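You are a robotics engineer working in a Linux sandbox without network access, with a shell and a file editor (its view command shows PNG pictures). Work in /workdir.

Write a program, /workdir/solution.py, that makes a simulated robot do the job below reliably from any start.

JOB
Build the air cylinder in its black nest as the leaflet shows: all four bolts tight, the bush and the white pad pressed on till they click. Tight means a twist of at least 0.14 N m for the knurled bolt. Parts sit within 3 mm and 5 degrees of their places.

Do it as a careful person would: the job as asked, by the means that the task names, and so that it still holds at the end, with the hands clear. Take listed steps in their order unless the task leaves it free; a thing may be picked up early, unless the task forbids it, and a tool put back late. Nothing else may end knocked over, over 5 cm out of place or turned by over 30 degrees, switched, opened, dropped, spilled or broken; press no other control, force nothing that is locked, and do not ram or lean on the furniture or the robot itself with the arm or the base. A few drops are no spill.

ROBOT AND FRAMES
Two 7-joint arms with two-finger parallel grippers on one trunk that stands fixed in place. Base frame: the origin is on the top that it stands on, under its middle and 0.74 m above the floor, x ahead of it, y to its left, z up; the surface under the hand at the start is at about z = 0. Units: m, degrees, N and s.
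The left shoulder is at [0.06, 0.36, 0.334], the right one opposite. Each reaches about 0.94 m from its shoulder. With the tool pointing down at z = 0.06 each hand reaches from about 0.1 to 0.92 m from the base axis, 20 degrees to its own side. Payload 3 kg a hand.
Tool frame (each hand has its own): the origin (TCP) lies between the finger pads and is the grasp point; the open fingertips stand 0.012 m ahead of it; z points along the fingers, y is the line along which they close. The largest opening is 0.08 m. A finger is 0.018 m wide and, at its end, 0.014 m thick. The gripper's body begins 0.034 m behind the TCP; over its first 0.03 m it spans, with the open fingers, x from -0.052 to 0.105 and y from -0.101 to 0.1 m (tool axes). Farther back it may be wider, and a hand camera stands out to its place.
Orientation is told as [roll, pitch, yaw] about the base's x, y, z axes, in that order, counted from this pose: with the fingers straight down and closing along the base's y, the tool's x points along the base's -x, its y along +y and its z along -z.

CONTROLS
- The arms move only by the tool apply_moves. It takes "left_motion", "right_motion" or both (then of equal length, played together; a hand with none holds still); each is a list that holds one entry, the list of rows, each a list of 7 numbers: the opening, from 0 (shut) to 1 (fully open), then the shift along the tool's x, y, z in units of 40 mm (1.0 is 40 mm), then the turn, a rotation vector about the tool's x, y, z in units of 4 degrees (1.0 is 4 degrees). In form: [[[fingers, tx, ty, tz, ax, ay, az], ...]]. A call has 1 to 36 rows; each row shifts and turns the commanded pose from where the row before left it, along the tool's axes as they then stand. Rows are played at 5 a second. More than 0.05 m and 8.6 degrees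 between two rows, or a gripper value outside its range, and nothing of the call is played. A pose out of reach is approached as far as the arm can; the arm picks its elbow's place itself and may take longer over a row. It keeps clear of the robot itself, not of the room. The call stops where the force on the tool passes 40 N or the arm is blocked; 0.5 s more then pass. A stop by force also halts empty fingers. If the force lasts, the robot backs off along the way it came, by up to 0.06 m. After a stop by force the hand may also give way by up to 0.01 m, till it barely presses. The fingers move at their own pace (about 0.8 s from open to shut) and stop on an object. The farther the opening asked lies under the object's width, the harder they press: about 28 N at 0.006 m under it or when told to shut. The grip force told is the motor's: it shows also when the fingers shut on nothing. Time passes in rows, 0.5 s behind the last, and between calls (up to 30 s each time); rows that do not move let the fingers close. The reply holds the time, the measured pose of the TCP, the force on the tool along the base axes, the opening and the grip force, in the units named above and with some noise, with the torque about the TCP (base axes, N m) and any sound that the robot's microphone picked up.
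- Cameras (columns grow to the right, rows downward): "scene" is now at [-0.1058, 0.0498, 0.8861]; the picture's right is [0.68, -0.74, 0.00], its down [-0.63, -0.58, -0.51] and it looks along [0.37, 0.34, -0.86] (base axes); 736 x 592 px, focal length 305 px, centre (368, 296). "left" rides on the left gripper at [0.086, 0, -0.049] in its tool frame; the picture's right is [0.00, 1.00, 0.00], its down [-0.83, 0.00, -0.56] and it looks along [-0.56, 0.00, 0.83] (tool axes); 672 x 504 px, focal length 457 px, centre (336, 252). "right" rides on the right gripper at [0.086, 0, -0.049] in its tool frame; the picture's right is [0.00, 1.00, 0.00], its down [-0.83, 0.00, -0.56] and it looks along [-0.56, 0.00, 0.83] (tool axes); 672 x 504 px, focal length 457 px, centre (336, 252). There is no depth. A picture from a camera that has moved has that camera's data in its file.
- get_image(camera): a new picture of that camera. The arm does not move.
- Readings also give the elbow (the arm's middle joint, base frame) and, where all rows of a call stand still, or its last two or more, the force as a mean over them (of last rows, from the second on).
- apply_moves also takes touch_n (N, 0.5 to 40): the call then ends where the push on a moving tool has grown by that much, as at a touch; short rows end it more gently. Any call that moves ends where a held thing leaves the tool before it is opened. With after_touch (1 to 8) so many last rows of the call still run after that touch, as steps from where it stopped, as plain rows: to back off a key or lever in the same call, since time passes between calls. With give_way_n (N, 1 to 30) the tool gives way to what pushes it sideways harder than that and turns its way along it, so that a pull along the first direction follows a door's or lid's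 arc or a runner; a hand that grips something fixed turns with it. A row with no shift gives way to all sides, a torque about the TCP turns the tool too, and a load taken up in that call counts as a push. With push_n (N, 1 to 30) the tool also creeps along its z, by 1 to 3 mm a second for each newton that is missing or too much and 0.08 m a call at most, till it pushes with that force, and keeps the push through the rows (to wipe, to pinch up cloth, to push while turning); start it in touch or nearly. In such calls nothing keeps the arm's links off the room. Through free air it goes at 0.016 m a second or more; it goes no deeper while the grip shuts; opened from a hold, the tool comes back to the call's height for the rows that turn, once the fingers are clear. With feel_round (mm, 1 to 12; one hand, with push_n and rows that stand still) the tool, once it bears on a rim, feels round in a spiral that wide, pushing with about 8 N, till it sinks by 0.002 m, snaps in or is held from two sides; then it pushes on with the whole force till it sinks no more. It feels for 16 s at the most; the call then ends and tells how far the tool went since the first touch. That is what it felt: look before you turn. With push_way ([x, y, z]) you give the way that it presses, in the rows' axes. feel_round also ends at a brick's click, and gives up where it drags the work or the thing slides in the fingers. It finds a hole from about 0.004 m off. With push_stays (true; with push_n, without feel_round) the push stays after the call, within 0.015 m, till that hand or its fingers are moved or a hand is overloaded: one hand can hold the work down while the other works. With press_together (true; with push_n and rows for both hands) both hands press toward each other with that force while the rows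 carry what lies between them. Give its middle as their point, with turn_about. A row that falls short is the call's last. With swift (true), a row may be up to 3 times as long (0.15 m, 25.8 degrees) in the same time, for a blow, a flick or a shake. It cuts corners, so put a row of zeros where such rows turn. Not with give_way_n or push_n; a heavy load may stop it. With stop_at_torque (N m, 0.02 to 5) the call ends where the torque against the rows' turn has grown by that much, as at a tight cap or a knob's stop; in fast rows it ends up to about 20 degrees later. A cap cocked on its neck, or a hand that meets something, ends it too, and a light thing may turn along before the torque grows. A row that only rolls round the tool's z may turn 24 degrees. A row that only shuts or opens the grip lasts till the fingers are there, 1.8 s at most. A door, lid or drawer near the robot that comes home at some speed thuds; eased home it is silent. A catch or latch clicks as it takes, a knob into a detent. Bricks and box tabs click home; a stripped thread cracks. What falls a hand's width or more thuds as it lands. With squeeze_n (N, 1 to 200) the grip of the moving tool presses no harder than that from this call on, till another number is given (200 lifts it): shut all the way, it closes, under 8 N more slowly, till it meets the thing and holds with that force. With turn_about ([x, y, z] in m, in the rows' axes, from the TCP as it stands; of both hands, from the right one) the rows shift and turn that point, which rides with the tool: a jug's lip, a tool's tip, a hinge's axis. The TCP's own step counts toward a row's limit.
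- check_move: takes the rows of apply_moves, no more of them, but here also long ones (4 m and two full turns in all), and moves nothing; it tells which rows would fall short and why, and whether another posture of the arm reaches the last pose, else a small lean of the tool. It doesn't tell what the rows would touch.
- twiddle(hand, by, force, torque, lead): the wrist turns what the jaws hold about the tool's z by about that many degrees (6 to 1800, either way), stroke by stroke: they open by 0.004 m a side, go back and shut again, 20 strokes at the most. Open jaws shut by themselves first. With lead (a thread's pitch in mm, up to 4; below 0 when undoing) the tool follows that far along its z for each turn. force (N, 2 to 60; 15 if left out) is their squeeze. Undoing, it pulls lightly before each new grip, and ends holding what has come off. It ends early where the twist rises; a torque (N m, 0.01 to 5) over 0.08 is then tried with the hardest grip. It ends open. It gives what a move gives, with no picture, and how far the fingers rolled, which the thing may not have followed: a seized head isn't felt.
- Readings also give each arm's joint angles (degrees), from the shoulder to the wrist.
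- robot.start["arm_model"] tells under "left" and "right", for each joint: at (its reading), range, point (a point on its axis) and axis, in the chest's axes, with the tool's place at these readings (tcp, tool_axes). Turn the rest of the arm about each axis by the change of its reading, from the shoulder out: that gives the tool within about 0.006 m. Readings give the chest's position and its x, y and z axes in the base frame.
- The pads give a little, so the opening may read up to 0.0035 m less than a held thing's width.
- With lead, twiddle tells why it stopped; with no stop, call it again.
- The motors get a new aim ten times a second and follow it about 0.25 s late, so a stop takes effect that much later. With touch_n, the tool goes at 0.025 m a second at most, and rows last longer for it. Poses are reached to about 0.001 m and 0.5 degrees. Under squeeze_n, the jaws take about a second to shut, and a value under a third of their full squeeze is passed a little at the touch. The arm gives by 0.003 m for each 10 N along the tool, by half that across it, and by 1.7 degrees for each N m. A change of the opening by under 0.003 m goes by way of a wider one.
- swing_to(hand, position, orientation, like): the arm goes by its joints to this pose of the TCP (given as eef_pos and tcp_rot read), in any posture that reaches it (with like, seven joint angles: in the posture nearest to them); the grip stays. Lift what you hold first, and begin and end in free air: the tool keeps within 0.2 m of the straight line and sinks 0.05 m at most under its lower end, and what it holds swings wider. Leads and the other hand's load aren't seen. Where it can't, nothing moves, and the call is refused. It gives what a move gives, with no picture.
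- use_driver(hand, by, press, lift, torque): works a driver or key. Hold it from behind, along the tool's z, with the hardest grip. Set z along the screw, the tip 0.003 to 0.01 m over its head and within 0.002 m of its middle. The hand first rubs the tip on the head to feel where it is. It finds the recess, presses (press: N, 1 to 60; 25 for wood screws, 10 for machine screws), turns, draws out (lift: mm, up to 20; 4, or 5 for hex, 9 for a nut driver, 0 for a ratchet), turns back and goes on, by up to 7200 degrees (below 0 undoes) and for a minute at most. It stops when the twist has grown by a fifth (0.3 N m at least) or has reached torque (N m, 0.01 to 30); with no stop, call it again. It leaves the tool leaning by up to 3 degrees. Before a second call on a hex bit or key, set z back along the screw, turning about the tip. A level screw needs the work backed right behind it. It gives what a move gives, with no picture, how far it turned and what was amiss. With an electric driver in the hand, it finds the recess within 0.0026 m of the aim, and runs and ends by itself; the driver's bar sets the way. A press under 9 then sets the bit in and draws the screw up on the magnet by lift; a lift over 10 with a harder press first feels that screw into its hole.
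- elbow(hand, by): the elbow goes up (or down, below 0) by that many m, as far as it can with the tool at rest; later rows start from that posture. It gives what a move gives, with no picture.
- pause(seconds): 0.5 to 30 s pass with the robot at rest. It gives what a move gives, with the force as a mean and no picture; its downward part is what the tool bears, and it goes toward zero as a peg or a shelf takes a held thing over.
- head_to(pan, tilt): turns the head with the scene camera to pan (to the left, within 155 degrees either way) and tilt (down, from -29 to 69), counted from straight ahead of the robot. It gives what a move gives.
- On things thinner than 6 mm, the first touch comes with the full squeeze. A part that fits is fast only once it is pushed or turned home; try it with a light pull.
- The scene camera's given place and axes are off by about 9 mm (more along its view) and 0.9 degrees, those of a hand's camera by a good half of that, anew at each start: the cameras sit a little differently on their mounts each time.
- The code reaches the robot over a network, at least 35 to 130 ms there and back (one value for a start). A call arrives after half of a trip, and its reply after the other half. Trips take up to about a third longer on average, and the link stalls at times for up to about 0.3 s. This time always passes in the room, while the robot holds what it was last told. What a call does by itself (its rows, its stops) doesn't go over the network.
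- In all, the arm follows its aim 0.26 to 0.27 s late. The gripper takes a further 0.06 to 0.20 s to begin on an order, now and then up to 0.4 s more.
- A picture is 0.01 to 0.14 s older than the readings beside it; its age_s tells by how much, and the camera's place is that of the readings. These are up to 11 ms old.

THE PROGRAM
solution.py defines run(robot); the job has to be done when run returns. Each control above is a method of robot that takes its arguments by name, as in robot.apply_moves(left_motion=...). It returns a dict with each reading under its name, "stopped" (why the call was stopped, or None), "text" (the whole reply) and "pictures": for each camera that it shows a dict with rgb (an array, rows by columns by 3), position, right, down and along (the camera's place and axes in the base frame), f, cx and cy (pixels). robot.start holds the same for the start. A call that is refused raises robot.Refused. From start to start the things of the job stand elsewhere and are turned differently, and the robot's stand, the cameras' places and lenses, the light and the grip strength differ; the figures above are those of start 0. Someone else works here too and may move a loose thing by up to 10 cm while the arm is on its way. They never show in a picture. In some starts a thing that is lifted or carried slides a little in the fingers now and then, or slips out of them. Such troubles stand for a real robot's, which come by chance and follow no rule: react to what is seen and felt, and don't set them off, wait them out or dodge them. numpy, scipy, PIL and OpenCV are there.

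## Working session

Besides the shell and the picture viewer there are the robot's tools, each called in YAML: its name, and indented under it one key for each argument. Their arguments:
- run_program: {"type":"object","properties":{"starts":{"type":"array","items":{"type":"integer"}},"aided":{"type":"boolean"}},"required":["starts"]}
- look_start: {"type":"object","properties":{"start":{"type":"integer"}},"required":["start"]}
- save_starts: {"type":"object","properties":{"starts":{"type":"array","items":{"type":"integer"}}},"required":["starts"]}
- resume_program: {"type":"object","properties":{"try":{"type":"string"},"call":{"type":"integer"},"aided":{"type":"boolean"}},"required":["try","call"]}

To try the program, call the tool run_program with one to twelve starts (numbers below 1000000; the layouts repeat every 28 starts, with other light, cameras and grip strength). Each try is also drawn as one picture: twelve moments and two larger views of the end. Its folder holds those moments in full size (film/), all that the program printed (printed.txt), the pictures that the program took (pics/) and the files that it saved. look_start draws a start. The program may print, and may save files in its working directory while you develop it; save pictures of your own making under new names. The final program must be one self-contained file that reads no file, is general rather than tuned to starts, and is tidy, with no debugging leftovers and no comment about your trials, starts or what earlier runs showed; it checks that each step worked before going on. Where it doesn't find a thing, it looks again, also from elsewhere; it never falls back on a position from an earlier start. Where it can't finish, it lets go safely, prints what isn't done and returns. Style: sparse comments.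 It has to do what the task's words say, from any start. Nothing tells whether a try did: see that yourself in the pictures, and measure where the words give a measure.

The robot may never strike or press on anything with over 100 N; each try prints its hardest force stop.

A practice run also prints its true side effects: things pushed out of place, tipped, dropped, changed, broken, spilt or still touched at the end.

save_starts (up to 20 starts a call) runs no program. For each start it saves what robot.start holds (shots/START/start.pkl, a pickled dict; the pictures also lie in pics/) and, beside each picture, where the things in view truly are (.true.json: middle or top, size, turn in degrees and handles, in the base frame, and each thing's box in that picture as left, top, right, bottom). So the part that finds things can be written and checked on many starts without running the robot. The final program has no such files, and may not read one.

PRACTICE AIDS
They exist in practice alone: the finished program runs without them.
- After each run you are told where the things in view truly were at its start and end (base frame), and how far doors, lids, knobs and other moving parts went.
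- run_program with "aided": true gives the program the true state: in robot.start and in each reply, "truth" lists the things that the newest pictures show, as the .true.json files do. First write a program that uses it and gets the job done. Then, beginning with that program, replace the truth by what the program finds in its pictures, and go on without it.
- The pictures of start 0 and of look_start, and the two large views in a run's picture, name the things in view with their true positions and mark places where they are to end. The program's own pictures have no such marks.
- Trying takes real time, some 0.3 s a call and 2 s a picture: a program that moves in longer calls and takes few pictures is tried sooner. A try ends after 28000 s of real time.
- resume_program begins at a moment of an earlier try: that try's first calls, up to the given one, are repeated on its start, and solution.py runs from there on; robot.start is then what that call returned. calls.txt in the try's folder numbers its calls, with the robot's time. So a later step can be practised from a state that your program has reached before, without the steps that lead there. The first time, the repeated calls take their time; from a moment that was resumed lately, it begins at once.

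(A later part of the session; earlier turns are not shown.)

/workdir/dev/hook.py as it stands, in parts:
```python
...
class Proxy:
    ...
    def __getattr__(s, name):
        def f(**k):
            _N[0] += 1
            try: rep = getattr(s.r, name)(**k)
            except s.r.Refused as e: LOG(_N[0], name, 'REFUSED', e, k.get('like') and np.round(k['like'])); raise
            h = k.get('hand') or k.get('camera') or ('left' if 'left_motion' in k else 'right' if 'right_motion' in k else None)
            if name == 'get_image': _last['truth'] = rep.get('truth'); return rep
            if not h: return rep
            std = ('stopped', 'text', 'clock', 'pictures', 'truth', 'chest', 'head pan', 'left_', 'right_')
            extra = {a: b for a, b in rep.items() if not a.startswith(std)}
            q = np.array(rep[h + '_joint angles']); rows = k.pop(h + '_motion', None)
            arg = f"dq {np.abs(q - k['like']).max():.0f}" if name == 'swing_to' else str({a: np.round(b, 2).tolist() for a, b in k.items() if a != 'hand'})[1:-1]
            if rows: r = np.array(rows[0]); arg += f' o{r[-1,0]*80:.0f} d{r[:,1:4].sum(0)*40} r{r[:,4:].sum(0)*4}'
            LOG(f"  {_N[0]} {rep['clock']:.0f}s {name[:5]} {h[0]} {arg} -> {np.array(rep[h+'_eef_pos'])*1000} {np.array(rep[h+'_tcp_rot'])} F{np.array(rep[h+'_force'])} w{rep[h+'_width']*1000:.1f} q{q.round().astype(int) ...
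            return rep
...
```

```bash
cd /workdir && sed -i "s/'head pan', 'left_', 'right_')/'head pan', 'left_', 'right_', 'left joints', 'right joints')/" dev/hook.py && cat > dev/lg.sh <<'E'
#!/bin/bash
# lg.sh rundir regex [width]
grep -E "$2" /workdir/runs/$1/log.txt | sed -E -e 's/"(left|right) joints allow[^]]*\],? ?//' -e 's/\{\}//' -e 's/  */ /g' -e 's/\[ /[/g' -e 's/\. /  /g' -e 's/\.\]/]/g' -e 's/  */ /g' -e 's/ \]/]/g' -e 's/ r\[[^]]*\]//' -e "s/, 'push_way': \[[^]]*\]//" -e 's/stopped in row ([0-9]+) \([a-z ]*\): the force on the tool changed[^{]*/TOUCH /' -e 's/ lean \[0 0\]//' -e "s/'//g" | { if [ -z "$Q" ]; then sed -E 's/( w[0-9.]+) q\[[^]]*\]/\1/'; else cat; fi; } | cut -c1-${3:-220}
E
chmod +x dev/lg.sh; dev/lg.sh 017_start112 "====|^fit|touch_n': 5|push_n|twidd|>> |END" | sed -n '/step 2/,$p' | sed -E 's/>> (take|put) .*stance/\1/'
```

```text
==== step 2 barrel after call 171 real 313
take left [265.3 580.2 59.9] [0 24 30] q[-39 -6 -5 158 -8 51 -8] cost 3.2
fit take [179] barrel [265.2 580.2 0] yaw 0.0 moved [0.2 0.2 0] c 0.45 TRUE [265 580 35] z[0.0, 0.07] yaw 174.0 tilt 0
fit check_held [190] barrel [265.1 580.6 69] yaw -0.1 lean [-0.2 -0.3] moved [0 0.2 0] c 0.47 TRUE [265 580 104] z[0.069, 0.139] yaw 174.0 tilt 0
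put left [330.6 465.7 85.9] [0 24 -14.7] q[-17 -6 0 162 -17 46 -17] cost 2.8
fit check_held [193] barrel [330.6 464.9 56.5] yaw -44.7 lean [-0.3 0.1] moved [-0.1 -0 0.1] c 0.65 TRUE [330 465 91] z[0.056, 0.126] yaw 129.0 tilt 0
fit put [193] rear head [330.1 465.4 8] yaw 0.4 moved [-0.1 -0.4 0] c 0.50 TRUE [322 465 20] z[0.008, 0.032] yaw -90.0 tilt 0
fit check_held [200] barrel [330.7 465.5 39.6] yaw -45.2 lean [0.4 0.1] moved [0 -0 0.1] c 0.68 TRUE [331 466 74] z[0.039, 0.11] yaw 129.0 tilt 1
fit put [200] rear head [330.1 465.4 8] yaw 0.3 moved [0.1 0 0] c 0.48 TRUE [322 465 20] z[0.008, 0.032] yaw -90.0 tilt 0
 208 241s apply l touch_n: 5 o0 d[-5.4 -0.3 12.4] -> [331.3 465.2 86.4] [0.3 24.4 -15] F[0.2 -0.1 0.7] w37.3 TOUCH 
 211 245s apply l push_n: 8 o0 d[0 0 0] -> [331.3 465.3 86.4] [0.2 24.4 -15] F[-2.9 -0.2 6.9] w37.3 
==== step 3 piston after call 217 real 385
take left [356.9 616.2 100] [0 0 30] q[-42 -9 1 157 0 32 -11] cost 2.6
fit take [222] piston [357.3 616.3 0] yaw 0.0 moved [0.4 0.1 0] c 0.49 TRUE [357 616 56] z[0.0, 0.112] yaw -27.0 tilt 0
fit check_held [233] piston [358.4 615.8 69.8] yaw -0.1 lean [-0.8 -0.4] moved [0.6 0.2 -0.5] c 0.44 TRUE [357 616 127] z[0.071, 0.183] yaw -27.0 tilt 0
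put left [330.1 465.4 132] [0 0 -74.7] q[-81 -77 65 166 63 83 -143] cost 2.5
fit check_held [242] piston [330.9 465.1 120.7] yaw -104.8 lean [-0.4 0.8] moved [0.5 0.1 -0] c 0.53 TRUE [330 466 178] z[0.122, 0.234] yaw -132.0 tilt 0
fit put [242] barrel [330.5 465.6 26] yaw 0.3 moved [-0.1 -0.1 0] c 0.58 TRUE [331 466 61] z[0.026, 0.096] yaw 129.0 tilt 0
fit check_held [249] piston [330.4 465.5 104.3] yaw -104.8 lean [-0.2 0.2] moved [0 0 0.2] c 0.51 TRUE [330 465 162] z[0.105, 0.218] yaw -132.0 tilt 1
fit put [249] barrel [330.5 465.6 26] yaw 0.3 moved [0 0 0] c 0.58 TRUE [331 466 61] z[0.026, 0.096] yaw 129.0 tilt 0
 257 295s apply l touch_n: 5 o0 d[-1.3 0.1 70.7] -> [330.6 462.8 129.1] [-0.2 1.2 -74.7] F[0 0.3 -1.8] w9.4 
 260 298s apply l push_n: 8 o0 d[0 0 0] -> [330.6 462.9 125.3] [-0.2 1 -74.7] F[0.5 1 5.4] w9.4 
==== step 4 magnet ring after call 266 real 470
take left [186.2 746.1 14.7] [0 -12 90] q[-53 9 -22 160 -21 -1 37] cost 4.0
fit take [277] magnet ring [187 747.5 0] yaw 0.0 moved [0.8 -0.4 0] c 0.36 TRUE [187 748 5] z[0.0, 0.009] yaw -19.0 tilt 0
fit check_held [288] magnet ring [186.3 746.9 70.5] yaw -0.1 lean [0 1] moved [0.1 0.4 -0.2] c 0.28 TRUE [186 747 75] z[0.07, 0.079] yaw -19.0 tilt 0
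put left [331.6 466.3 124.7] [0 -12 -149.7] q[-21 -24 -1 166 2 50 -173] cost 2.7
fit check_held [295] magnet ring [328.8 464.6 170] yaw 120.6 lean [0.9 0.2] moved [-0.4 -0.5 0.3] c 0.57 TRUE [330 465 174] z[0.169, 0.179] yaw 102.0 tilt 0
fit put [295] piston [331.4 465.8 32] yaw 0.3 moved [1.2 1.5 0] c 0.40 TRUE [330 465 82] z[0.026, 0.138] yaw -132.0 tilt 0
fit check_held [302] magnet ring [331.3 466.4 152.2] yaw 120.6 lean [-1 -0.9] moved [-0.2 0.4 -0.5] c 0.83 TRUE [332 466 157] z[0.152, 0.161] yaw 102.0 tilt 1
fit put [302] piston [329.4 464.7 32] yaw 0.3 moved [-2 -1.1 0] c 0.54 TRUE [330 465 82] z[0.026, 0.138] yaw -132.0 tilt 0
 310 355s apply l touch_n: 5 o0 d[8 -0.6 36.2] -> [331 467.8 124.4] [0.4 -12.8 -149.8] F[0.1 0.7 -1.3] w26.4 
==== step 5 spring after call 316 real 557
take left [357.9 564.1 35.9] [0 -12 -135] q[-38 2 3 155 4 35 -173] cost 3.0
fit take [322] spring [357.6 562.8 0] yaw 0.0 moved [0.3 -0.6 0] c 0.35 TRUE [358 563 20] z[0.0, 0.04] yaw -76.0 tilt 0
fit check_held [333] spring [357.2 562.3 71] yaw -0.1 lean [0.3 0.6] moved [-0.4 -0.8 0.4] c 0.40 TRUE [358 563 90] z[0.07, 0.11] yaw -76.0 tilt 0
put left [330.9 465.8 119.9] [0 -12 -149.7] q[-22 -28 -1 165 2 55 -173] cost 2.8
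fit check_held [338] spring [330 465 170.4] yaw -14.5 lean [0.7 0.4] moved [-0.2 -0.1 0] c 0.51 TRUE [331 466 190] z[0.17, 0.21] yaw -91.0 tilt 0
fit put [338] piston [330.7 465.5 32] yaw 0.3 moved [1.3 0.8 0] c 0.39 TRUE [330 465 82] z[0.026, 0.138] yaw -132.0 tilt 0
fit check_held [345] spring [330.6 465.4 152.1] yaw -14.6 lean [-0.1 -0] moved [-0.1 0 -0] c 0.52 TRUE [331 466 171] z[0.151, 0.192] yaw -91.0 tilt 1
fit put [345] piston [328.4 464 32] yaw 0.3 moved [-2.3 -1.5 0] c 0.55 TRUE [330 465 82] z[0.026, 0.138] yaw -132.0 tilt 0
 349 396s apply l touch_n: 5 o0 d[12.4 0.2 61.5] -> [330.5 465.7 119.6] [0.1 -11.2 -150] F[0 0.3 0.4] w21.1 
==== step 6 front head after call 355 real 612
take left [184.9 521.2 22.7] [0 -36 -83.8] q[-74 -6 10 170 25 51 -170] cost 5.4
fit take [361] front head [185.6 516.6 0] yaw 6.2 moved [0.3 -0.5 0] c 0.59 TRUE [186 517 11] z[0.0, 0.022] yaw 96.0 tilt 0
fit check_held [368] front head [184 515.9 69] yaw 6.3 lean [-0 0.3] moved [0.1 -0.7 0.4] c 0.70 TRUE [184 517 80] z[0.069, 0.091] yaw 96.0 tilt 0
put left [330.1 469.5 112.7] [0 -36 -89.7] q[-42 -17 5 160 33 65 -149] cost 3.8
fit check_held [373] front head [330 465.2 169.3] yaw 0.7 lean [-0.4 0.5] moved [0.1 0.2 -0.1] c 0.68 TRUE [330 466 180] z[0.169, 0.192] yaw 90.0 tilt 0
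fit put [373] piston [329.8 466.3 32] yaw 0.3 moved [1.4 2.3 0] c 0.29 TRUE [330 465 82] z[0.026, 0.138] yaw -132.0 tilt 0
fit check_held [380] front head [330 466.1 152.5] yaw 0.6 lean [0.1 0.1] moved [0 -0.1 0] c 0.67 TRUE [330 467 163] z[0.152, 0.174] yaw 90.0 tilt 0
fit put [380] piston [329.7 466.8 32] yaw 0.3 moved [-0.1 0.5 0] c 0.31 TRUE [330 465 82] z[0.026, 0.138] yaw -132.0 tilt 0
 384 434s apply l touch_n: 5 o0 d[36 0.4 49.9] -> [329.4 471.1 117.7] [-0.7 -35.8 -90.2] F[0.3 -0.3 -1.3] w57.8 TOUCH 
 387 438s apply l push_n: 8 o0 d[0 0 0] -> [329.8 471.1 116.3] [-0.4 -36.3 -90.4] F[1.3 -3.9 5.1] w57.8 
==== step 7 bush after call 393 real 684
take left [435.3 401.1 24.3] [0 24 15] q[-5 11 -2 144 5 50 4] cost 3.2
fit take [399] bush [432.5 400.2 0] yaw 0.0 moved [0.3 0 0] c 0.48 TRUE [433 400 11] z[0.0, 0.021] yaw -18.0 tilt 0
fit check_held [407] bush [433.7 400.3 68] yaw -0.1 lean [-1.9 -0.3] moved [1.3 0.3 -1.2] c 0.64 TRUE [432 400 80] z[0.069, 0.09] yaw -18.0 tilt 1
put left [333.3 466.3 124.3] [0 24 15.3] q[-26 -17 6 157 -0 64 -5] cost 2.9
fit check_held [412] bush [331.4 466.4 168.2] yaw 0.3 lean [-1.8 -0.5] moved [0 -0 -0] c 0.60 TRUE [330 466 180] z[0.169, 0.191] yaw -18.0 tilt 0
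fit put [412] piston [327.4 464.8 32] yaw 0.3 moved [-2.3 -2 0] c 0.47 TRUE [330 466 82] z[0.026, 0.138] yaw -132.0 tilt 0
fit check_held [419] bush [327.3 464.7 152.5] yaw 0.4 lean [-0.1 0] moved [0 -0 -0.1] c 0.58 TRUE [326 465 165] z[0.154, 0.175] yaw -18.0 tilt 1
fit put [419] piston [328.7 464.9 32] yaw 0.3 moved [1.3 0.2 0] c 0.64 TRUE [330 466 82] z[0.026, 0.138] yaw -132.0 tilt 0
 427 481s apply l touch_n: 5 o0 d[-23 -0.5 46.3] -> [331.7 466.2 127.2] [0.1 25.8 15.3] F[0.5 1.1 0.1] w22.7 TOUCH 
 430 484s apply l push_n: 25 o0 d[0 0 0] -> [332.7 466.5 126.7] [0 25.6 15.2] F[-2.5 -0.3 23] w22.7 
==== step 8 bolt after call 436 real 761
take left [367.5 283.6 125] [0 0 -45] q[17 -28 -4 169 -3 38 -29] cost 2.8
fit take [441] bolt [367.4 283.5 6] yaw 0.0 moved [-0.1 -0.1 0] c 0.41 TRUE [368 283 67] z[0.006, 0.128] yaw 103.0 tilt 0
fit check_held [452] bolt [368.2 281.8 76.6] yaw -0.4 lean [-0.4 0.6] moved [1.1 -1 -0.3] c 0.42 TRUE [367 283 138] z[0.077, 0.199] yaw 102.0 tilt 0
put left [351.5 487 129] [0 0 -104.7] q[-23 -40 -0 162 -0 58 -128] cost 1.3
fit check_held [457] bolt [351.1 486.1 168.2] yaw -59.6 lean [0.3 0.9] moved [-0.2 -0.1 -0.2] c 0.49 TRUE [352 488 230] z[0.169, 0.291] yaw 43.0 tilt 0
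fit put [457] front head [329.4 465.5 90] yaw -0.7 moved [-0.4 -0.7 0] c 0.72 TRUE [329 465 101] z[0.09, 0.112] yaw 89.0 tilt 0
fit check_held [463] bolt [349.1 479.1 120.6] yaw -59.6 lean [0.4 2.3] moved [-1.5 -7.2 0.6] c 0.54 TRUE [351 487 182] z[0.12, 0.243] yaw 43.0 tilt 1
fit put [463] front head [329.1 465.2 90] yaw -0.7 moved [-0.2 -0.3 0] c 0.72 TRUE [329 465 101] z[0.09, 0.112] yaw 89.0 tilt 0
 471 527s apply l touch_n: 5 o0 d[-5.4 0.2 109.1] -> [351.3 487.8 228.5] [0 3.1 -104.7] F[0.6 0 -1] w17.1 TOUCH 
 474 531s apply l push_n: 8 o0 d[0 0 0] -> [351.3 487.6 198.5] [0 3.1 -104.7] F[-0.3 0.4 -0.2] w17.1 
 477 552s twidd l by: 1800, force: 20, torque: 0.17, lead: 1.0 -> [353 489.1 196.1] [2.8 0.9 -35.1] F[0.7 -0.1 -0.1] w0.0 the grip shut on nothing {fingers rolled: 110.0, strokes: 2}
 478 554s twidd l by: 1800, force: 20, torque: 0.17, lead: 1.0 -> [353 489.1 196.1] [2.8 0.9 -35.1] F[0.3 -0.1 -0.4] w0.0 the jaws are shut, and hold nothing {fingers rolled: 0.0, strokes: 0}
==== step 9 bolt after call 482 real 860
END real 860.3720700740814
```

```bash
cd /workdir && ls && wc -l src/* dev/* && cat src/00_head.py src/10_kin.py src/20_room.py
```

```text
__pycache__
data
dev
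pics
runs
shots
solution.py
src
start0
   66 src/00_head.py
  115 src/10_kin.py
  123 src/20_room.py
  183 src/30_shapes.py
  253 src/40_view.py
  118 src/50_find.py
  101 src/60_plan.py
   98 src/70_arm.py
  189 src/80_job.py
   49 dev/ba0.py
   42 dev/base.py
   40 dev/cal0.py
   13 dev/calall.py
   12 dev/clut.py
   16 dev/det.py
   13 dev/detsum.py
   14 dev/e1.py
   38 dev/e2.py
   13 dev/e3.py
   37 dev/e4.py
   60 dev/e5.py
   13 dev/e6.py
   75 dev/hook.py
   43 dev/kin.py
    3 dev/lg.sh
   54 dev/lib.py
   35 dev/meas.py
    6 dev/mk.sh
   16 dev/mont.py
   22 dev/plan0.py
 1860 total
"""Builds the air cylinder in its nest, in the leaflet's order.

Lengths are in metres and angles in degrees, in the robot's base frame unless said otherwise.
"""
import itertools
from dataclasses import dataclass, replace
from functools import cached_property

import cv2
import numpy as np
from scipy import ndimage
from scipy.optimize import least_squares
from scipy.spatial.transform import Rotation

MM = 0.001
UP = np.array([0.0, 0.0, 1.0])
HANDS = ("left", "right")


class Trouble(Exception):
    """A step did not work."""


def vec(*values):
    return np.hstack(values).astype(float)


def norm(v, axis=-1):
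    return np.linalg.norm(v, axis=axis)


def unit(v):
    return v / np.maximum(norm(v)[..., None], 1e-12)


def wrap(angle, period=360.0):
    return (angle + period / 2) % period - period / 2


def rz(angle):
    a = np.radians(angle)
    c, s, o = np.cos(a), np.sin(a), np.zeros_like(a)
    return np.stack([c, -s, o, s, c, o, o, o, o + 1], -1).reshape(np.shape(a) + (3, 3))


def ry(angle):
    a = np.radians(angle)
    c, s, o = np.cos(a), np.sin(a), np.zeros_like(a)
    return np.stack([c, o, s, o, o + 1, o, -s, o, c], -1).reshape(np.shape(a) + (3, 3))


def turned(rotvec):
    return Rotation.from_rotvec(rotvec, degrees=True).as_matrix()


def turn_of(R):
    return Rotation.from_matrix(R).as_rotvec(degrees=True)


DOWN = np.diag([-1.0, 1.0, -1.0])


def tool_axes(yaw, pitch=0.0):
    return rz(yaw) @ ry(pitch) @ DOWN


# ---------------------------------------------------------------- the arms' geometry
# The left arm is the mirror image of the right one.

SIDE = {"left": vec(1, -1, 1), "right": vec(1, 1, 1)}
SENSE = {"left": vec(-1, 1, -1, 1, -1, 1, -1), "right": np.ones(7)}
SHOULDER = vec(0.06, -0.36, 0.334)
UPPER_ARM, FOREARM, WRIST = vec(0.0825, 0, 0.316), vec(-0.0825, 0, 0.384), vec(-0.088, 0, 0.207)
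Q_MIN, Q_MAX = vec(-164, -99, -164, 6, -164, -33, -209), vec(164, 99, 164, 174, 164, 179, 119)
CAMERA_AT, CAMERA_AXES = vec(0.086, 0, -0.049), ry(-34.09) @ rz(90.0)
TIP = 0.012
FULL_OPENING = 0.08

# Balls that cover the links: link, centre and radius in mm.
LINK_BALLS = np.array([
    [0, 0, 0, -300, 80], [0, -70, 0, -300, 85], [0, 0, 0, -235, 68],
    [1, 0, 0, -180, 60], [1, 0, -5, -130, 60], [1, 0, -45, -70, 58], [1, 0, -30, 0, 60], [1, 0, -75, 0, 58],
    [2, 0, 75, 0, 58], [2, 0, 30, 0, 60], [2, 0, 45, 70, 58], [2, 0, 5, 130, 60], [2, 0, 0, 190, 60],
    [3, -70, 10, -75, 57], [3, -35, 45, -35, 53], [3, 0, 20, 0, 56], [3, 0, 60, 0, 55],
    [4, 0, -20, 0, 56], [4, 0, -60, 0, 55], [4, -35, -45, 35, 53], [4, -70, -10, 75, 57], [4, -82, 0, 120, 60],
    [5, 0, 0, -220, 58], [5, 0, 40, -180, 48], [5, 0, 75, -140, 32], [5, 0, 88, -100, 32], [5, 0, 92, -60, 36],
    [5, 0, 82, 0, 51], [5, 0, 40, 0, 52],
    [6, 0, 0, 0, 52], [6, -45, 0, 0, 48], [6, -88, 0, -38, 48], [6, -88, 0, 15, 48], [6, -88, 0, 70, 48],
], float)
BALL_LINK, BALL_AT, BALL_R = LINK_BALLS[:, 0].astype(int), LINK_BALLS[:, 1:4] * MM, LINK_BALLS[:, 4] * MM

# Balls that cover the gripper's body and its camera, in the tool frame.
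PALM = MM * np.array(
    [[0, y, -66, 32] for y in np.linspace(-72, 72, 7)] + [[0, y, -92, 32] for y in np.linspace(-70, 70, 5)]
    + [[0, -60, -125, 30], [60, 0, -105, 18], [85, 0, -88, 18], [92, 0, -62, 27]])


def link_frames(hand, q):
    """Origins and axes of links 0 to 6 and of the tool, for one posture or many."""
    t = np.moveaxis(np.asarray(q, float) * SENSE[hand], -1, 0)
    axes = [rz(0 * t[0])]
    for turn, angle in zip((rz, ry, rz, ry, rz, ry, rz), t):
        axes.append(axes[-1] @ turn(angle))
    shoulder = axes[0] @ (SHOULDER * SIDE[hand])
    elbow = shoulder + axes[3] @ UPPER_ARM
    wrist = elbow + axes[4] @ FOREARM
    origins = [shoulder] * 3 + [elbow] * 2 + [wrist] * 2 + [wrist + axes[6] @ WRIST]
    return np.stack(origins, -2), np.stack(axes, -3)


def tool_pose(hand, q):
    origins, axes = link_frames(hand, q)
    return origins[..., 7, :], axes[..., 7, :, :]


def arm_balls(hand, q):
    """Centres of the link balls followed by the palm balls."""
    origins, axes = link_frames(hand, q)
    link = np.r_[BALL_LINK, [7] * len(PALM)]
    local = np.vstack([BALL_AT, PALM[:, :3]]) * SIDE[hand]
    return origins[..., link, :] + np.einsum("...kij,kj->...ki", axes[..., link, :, :], local)


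ARM_R = np.r_[BALL_R, PALM[:, 3]]


def hand_balls(hand, opening):
    """A finer cover of the gripper in the tool frame: palm, its lower face, camera and fingers."""
    face = [[x, y, -39, 5] for x in np.linspace(-20, 20, 5) for y in np.linspace(-97, 97, 19)]
    camera = [[x, y, -42 - 0.67 * (102 - x), 5] for x in (70, 81, 92, 102) for y in (-17, -6, 6, 17)]
    fingers = [[x, side * (opening / MM / 2 + y), z, 3]
               for side in (1, -1) for x in (-6.5, 0, 6.5)
               for z, thick in ((9, 14), (2, 16), (-6, 19), (-14, 23), (-22, 26), (-30, 27))
               for y in (3, thick - 3)]
    return np.vstack([PALM * vec(SIDE[hand], 1), MM * np.array(face + camera + fingers)])


def postures(hand, p, R, step=2.0):
    """All postures that put the tool at a pose, sampled over the last joint."""
    last = np.arange(Q_MIN[6], Q_MAX[6], step)
    t7, branch = np.tile(last * SENSE[hand][6], 2), np.repeat([1, -1], len(last))
    R6 = R @ rz(-t7)
    reach = p - R6 @ WRIST - SHOULDER * SIDE[hand]
    a, b = norm(UPPER_ARM), norm(FOREARM)
    with np.errstate(invalid="ignore"):
        t4 = np.degrees(np.arccos((norm(reach) ** 2 - a * a - b * b) / (2 * a * b))
                        + np.arctan2(UPPER_ARM[0], UPPER_ARM[2]) - np.arctan2(FOREARM[0], FOREARM[2]))
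        v4, v6 = ry(-t4) @ UPPER_ARM + FOREARM, np.einsum("nji,nj->ni", R6, reach)
        t6 = np.degrees(branch * np.arccos(v4[:, 2] / np.hypot(v6[:, 0], v6[:, 2]))
                        - np.arctan2(v6[:, 0], v6[:, 2]))
        t6 = wrap(t6 - 90) + 90
        v5 = np.einsum("nij,nj->ni", ry(t6), v6)
        t5 = wrap(np.degrees(np.arctan2(v4[:, 1], v4[:, 0]) - np.arctan2(v5[:, 1], v5[:, 0])))
    R3 = R6 @ ry(-t6) @ rz(-t5) @ ry(-t4)
    found = []
    for s in (1, -1):
        t1, t3 = np.arctan2(s * R3[:, 1, 2], s * R3[:, 0, 2]), np.arctan2(s * R3[:, 2, 1], -s * R3[:, 2, 0])
        t2 = s * np.arccos(np.clip(R3[:, 2, 2], -1, 1))
        found.append(np.stack([*np.degrees([t1, t2, t3]), t4, t5, t6, t7], 1) * SENSE[hand])
    q = np.concatenate(found)
    return q[joint_room(q) >= 0]


def joint_room(q):
    return np.minimum(q - Q_MIN, Q_MAX - q).min(-1)


def jacobian(hand, q):
    origins, axes = link_frames(hand, q)
    spin = np.stack([axes[..., k + 1, :, 2 - k % 2] for k in range(7)], -2) * SENSE[hand][:, None]
    shift = np.cross(spin, origins[..., 7:, :] - origins[..., 1:, :])
    return np.swapaxes(np.concatenate([shift, spin], -1), -1, -2)


def own_gap(balls):
    """Least gap between the parts of one arm that can meet."""
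    link = np.r_[BALL_LINK, [7] * len(PALM)]
    i, j = np.nonzero((link[:, None] <= 2) & (link >= 5) | (link[:, None] == 5) & (link == 7))
    return (norm(balls[..., i, :] - balls[..., j, :]) - ARM_R[i] - ARM_R[j]).min(-1)


# ---------------------------------------------------------------- obstacles and paths

ARM_GAP = 0.012
OWN_GAP = 0.02
WALL_TRIM = 0.05
LEAFLET_WIDTH, LEAFLET_DEPTH, LEAFLET_HEIGHT = 0.42, 0.19, 0.27
MAST = np.array([[-0.03 - 0.09 * z, 0.02 * z, z, 0.09 if z > 0.7 else 0.06] for z in np.linspace(0, 0.95, 16)])
FIELD_FROM, FIELD_TO, VOXEL = vec(-0.1, -0.8, 0), vec(0.8, 1.0, 0.5), 0.01
PARKED = vec(0, -50, 0, 100, 0, 110, 0)


def block(xy, top, half=(0, 0), radius=0.0, yaw=0.0):
    """An upright obstacle whose outline is a rectangle grown by a radius."""
    return vec(xy[:2], yaw, half, radius, top)


ARM_FEET = [block(SHOULDER * SIDE[hand] - vec(0.04, 0, 0), 0.1, (0.045, 0.01), 0.085) for hand in HANDS]


def block_gaps(blocks, points):
    """Distances from points to each block, along a new last axis."""
    x, y, yaw, hx, hy, radius, top = np.reshape(blocks, (-1, 7)).T
    dx, dy = points[..., 0, None] - x, points[..., 1, None] - y
    c, s = np.cos(np.radians(yaw)), np.sin(np.radians(yaw))
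    u, v = np.abs(dx * c + dy * s) - hx, np.abs(dy * c - dx * s) - hy
    aside = np.hypot(np.maximum(u, 0), np.maximum(v, 0)) + np.minimum(np.maximum(u, v), 0) - radius
    above = points[..., 2, None] - top
    return np.hypot(np.maximum(aside, 0), np.maximum(above, 0)) + np.minimum(np.maximum(aside, above), 0)


@dataclass
class Room:
    """What an arm has to keep clear of. Clutter is a field of distances to all that has no model."""
    left_wall: float
    front_wall: float
    leaflets: tuple = ()
    blocks: tuple = ()
    balls: tuple = tuple(MAST)
    clutter: np.ndarray = None

    def gap(self, centres, radii):
        x, y, z = np.moveaxis(centres, -1, 0)
        trim = WALL_TRIM * np.clip(-x / 0.05, 0, 1)
        gap = np.minimum(self.left_wall - trim - y, self.front_wall - x)
        for leaflet in self.leaflets:
            u, v, _ = np.moveaxis(leaflet.local(centres), -1, 0)
            face = (z * LEAFLET_DEPTH - u * LEAFLET_HEIGHT) / np.hypot(LEAFLET_DEPTH, LEAFLET_HEIGHT)
            gap = np.minimum(gap, np.maximum(np.maximum(face, np.abs(v) - LEAFLET_WIDTH / 2), z - LEAFLET_HEIGHT))
        flat = centres.reshape(-1, 3)
        low, high = flat.min(0) - 0.15, flat.max(0) + 0.15
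        balls = np.reshape(self.balls, (-1, 4))
        balls = balls[((balls[:, :3] + balls[:, 3:] > low) & (balls[:, :3] - balls[:, 3:] < high)).all(1)]
        if len(balls):
            square = (centres ** 2).sum(-1)[..., None] - 2 * centres @ balls[:, :3].T + (balls[:, :3] ** 2).sum(1)
            gap = np.minimum(gap, (np.sqrt(np.abs(square)) - balls[:, 3]).min(-1))
        if len(self.blocks):
            near = z - radii < np.reshape(self.blocks, (-1, 7))[:, 6].max() + 0.05
            gap[near] = np.minimum(gap[near], block_gaps(self.blocks, centres[near]).min(-1))
        if self.clutter is not None:
            cells = np.moveaxis((centres - FIELD_FROM) / VOXEL, -1, 0)
            gap = np.minimum(gap, ndimage.map_coordinates(self.clutter, cells, order=1, mode="nearest"))
        return (gap - radii).min(-1)

    def spare(self, hand, q):
        """Room that the arm's links have beyond the least allowed; negative where they lack it."""
        balls = arm_balls(hand, q)
        moving = np.nonzero(BALL_LINK >= 2)[0]
        centres, radii = balls[..., moving, :], BALL_R[moving]
        outside = np.minimum(self.gap(centres, radii), (centres[..., 2] - radii).min(-1))
        return np.minimum(outside - ARM_GAP, own_gap(balls) - OWN_GAP)


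def placed(balls, p, R):
    """Centres of tool-frame balls for one tool pose or many."""
    return p[..., None, :] + balls[:, :3] @ np.swapaxes(R, -1, -2)


def between(a, b, step):
    return np.linspace(a, b, int(np.abs(b - a).max() / step) + 2)


def find_path(start, goal, spare):
    """Postures from start to goal whose straight connections are clear (RRT-Connect)."""
    ends = np.array([start, goal])
    lack = np.minimum(spare(ends), 0) - 0.001

    def clear_part(a, b):
        q = between(a, b, 2.0)
        excused = (lack * (np.abs(q[:, None] - ends).max(-1) < 12)).min(1)
        bad = np.nonzero(spare(q) < excused)[0]
        return q if not len(bad) else q[:bad[0]]

    def joined(a, b):
        q = clear_part(a, b)
        return len(q) > 0 and np.allclose(q[-1], b)

    def grow(tree, target):
        branch = min(tree, key=lambda nodes: norm(nodes[-1] - target))
        q = clear_part(branch[-1], target)
        if len(q) < 2:
            return None
        tree.append(branch + [q[-1] if np.allclose(q[-1], target) else q[len(q) * 3 // 4]])
        return tree[-1]

    if joined(start, goal):
        return [goal]
    random = np.random.default_rng(0)
    trees = [[[start]], [[goal]]]
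    for k in range(600):
        around = start + (goal - start) * random.uniform()
        target = np.clip(around + random.normal(0, 10 + k / 6, 7), Q_MIN + 3, Q_MAX - 3)
        first = grow(trees[k % 2], target)
        second = first and grow(trees[1 - k % 2], first[-1])
        if second and np.allclose(first[-1], second[-1]):
            nodes = (first + second[-2::-1])[::-1 if k % 2 else 1]
            path, at = [], 0
            while at < len(nodes) - 1:
                at = next(j for j in range(len(nodes) - 1, at, -1) if j == at + 1 or joined(nodes[at], nodes[j]))
                path.append(nodes[at])
            return path
    return None
```

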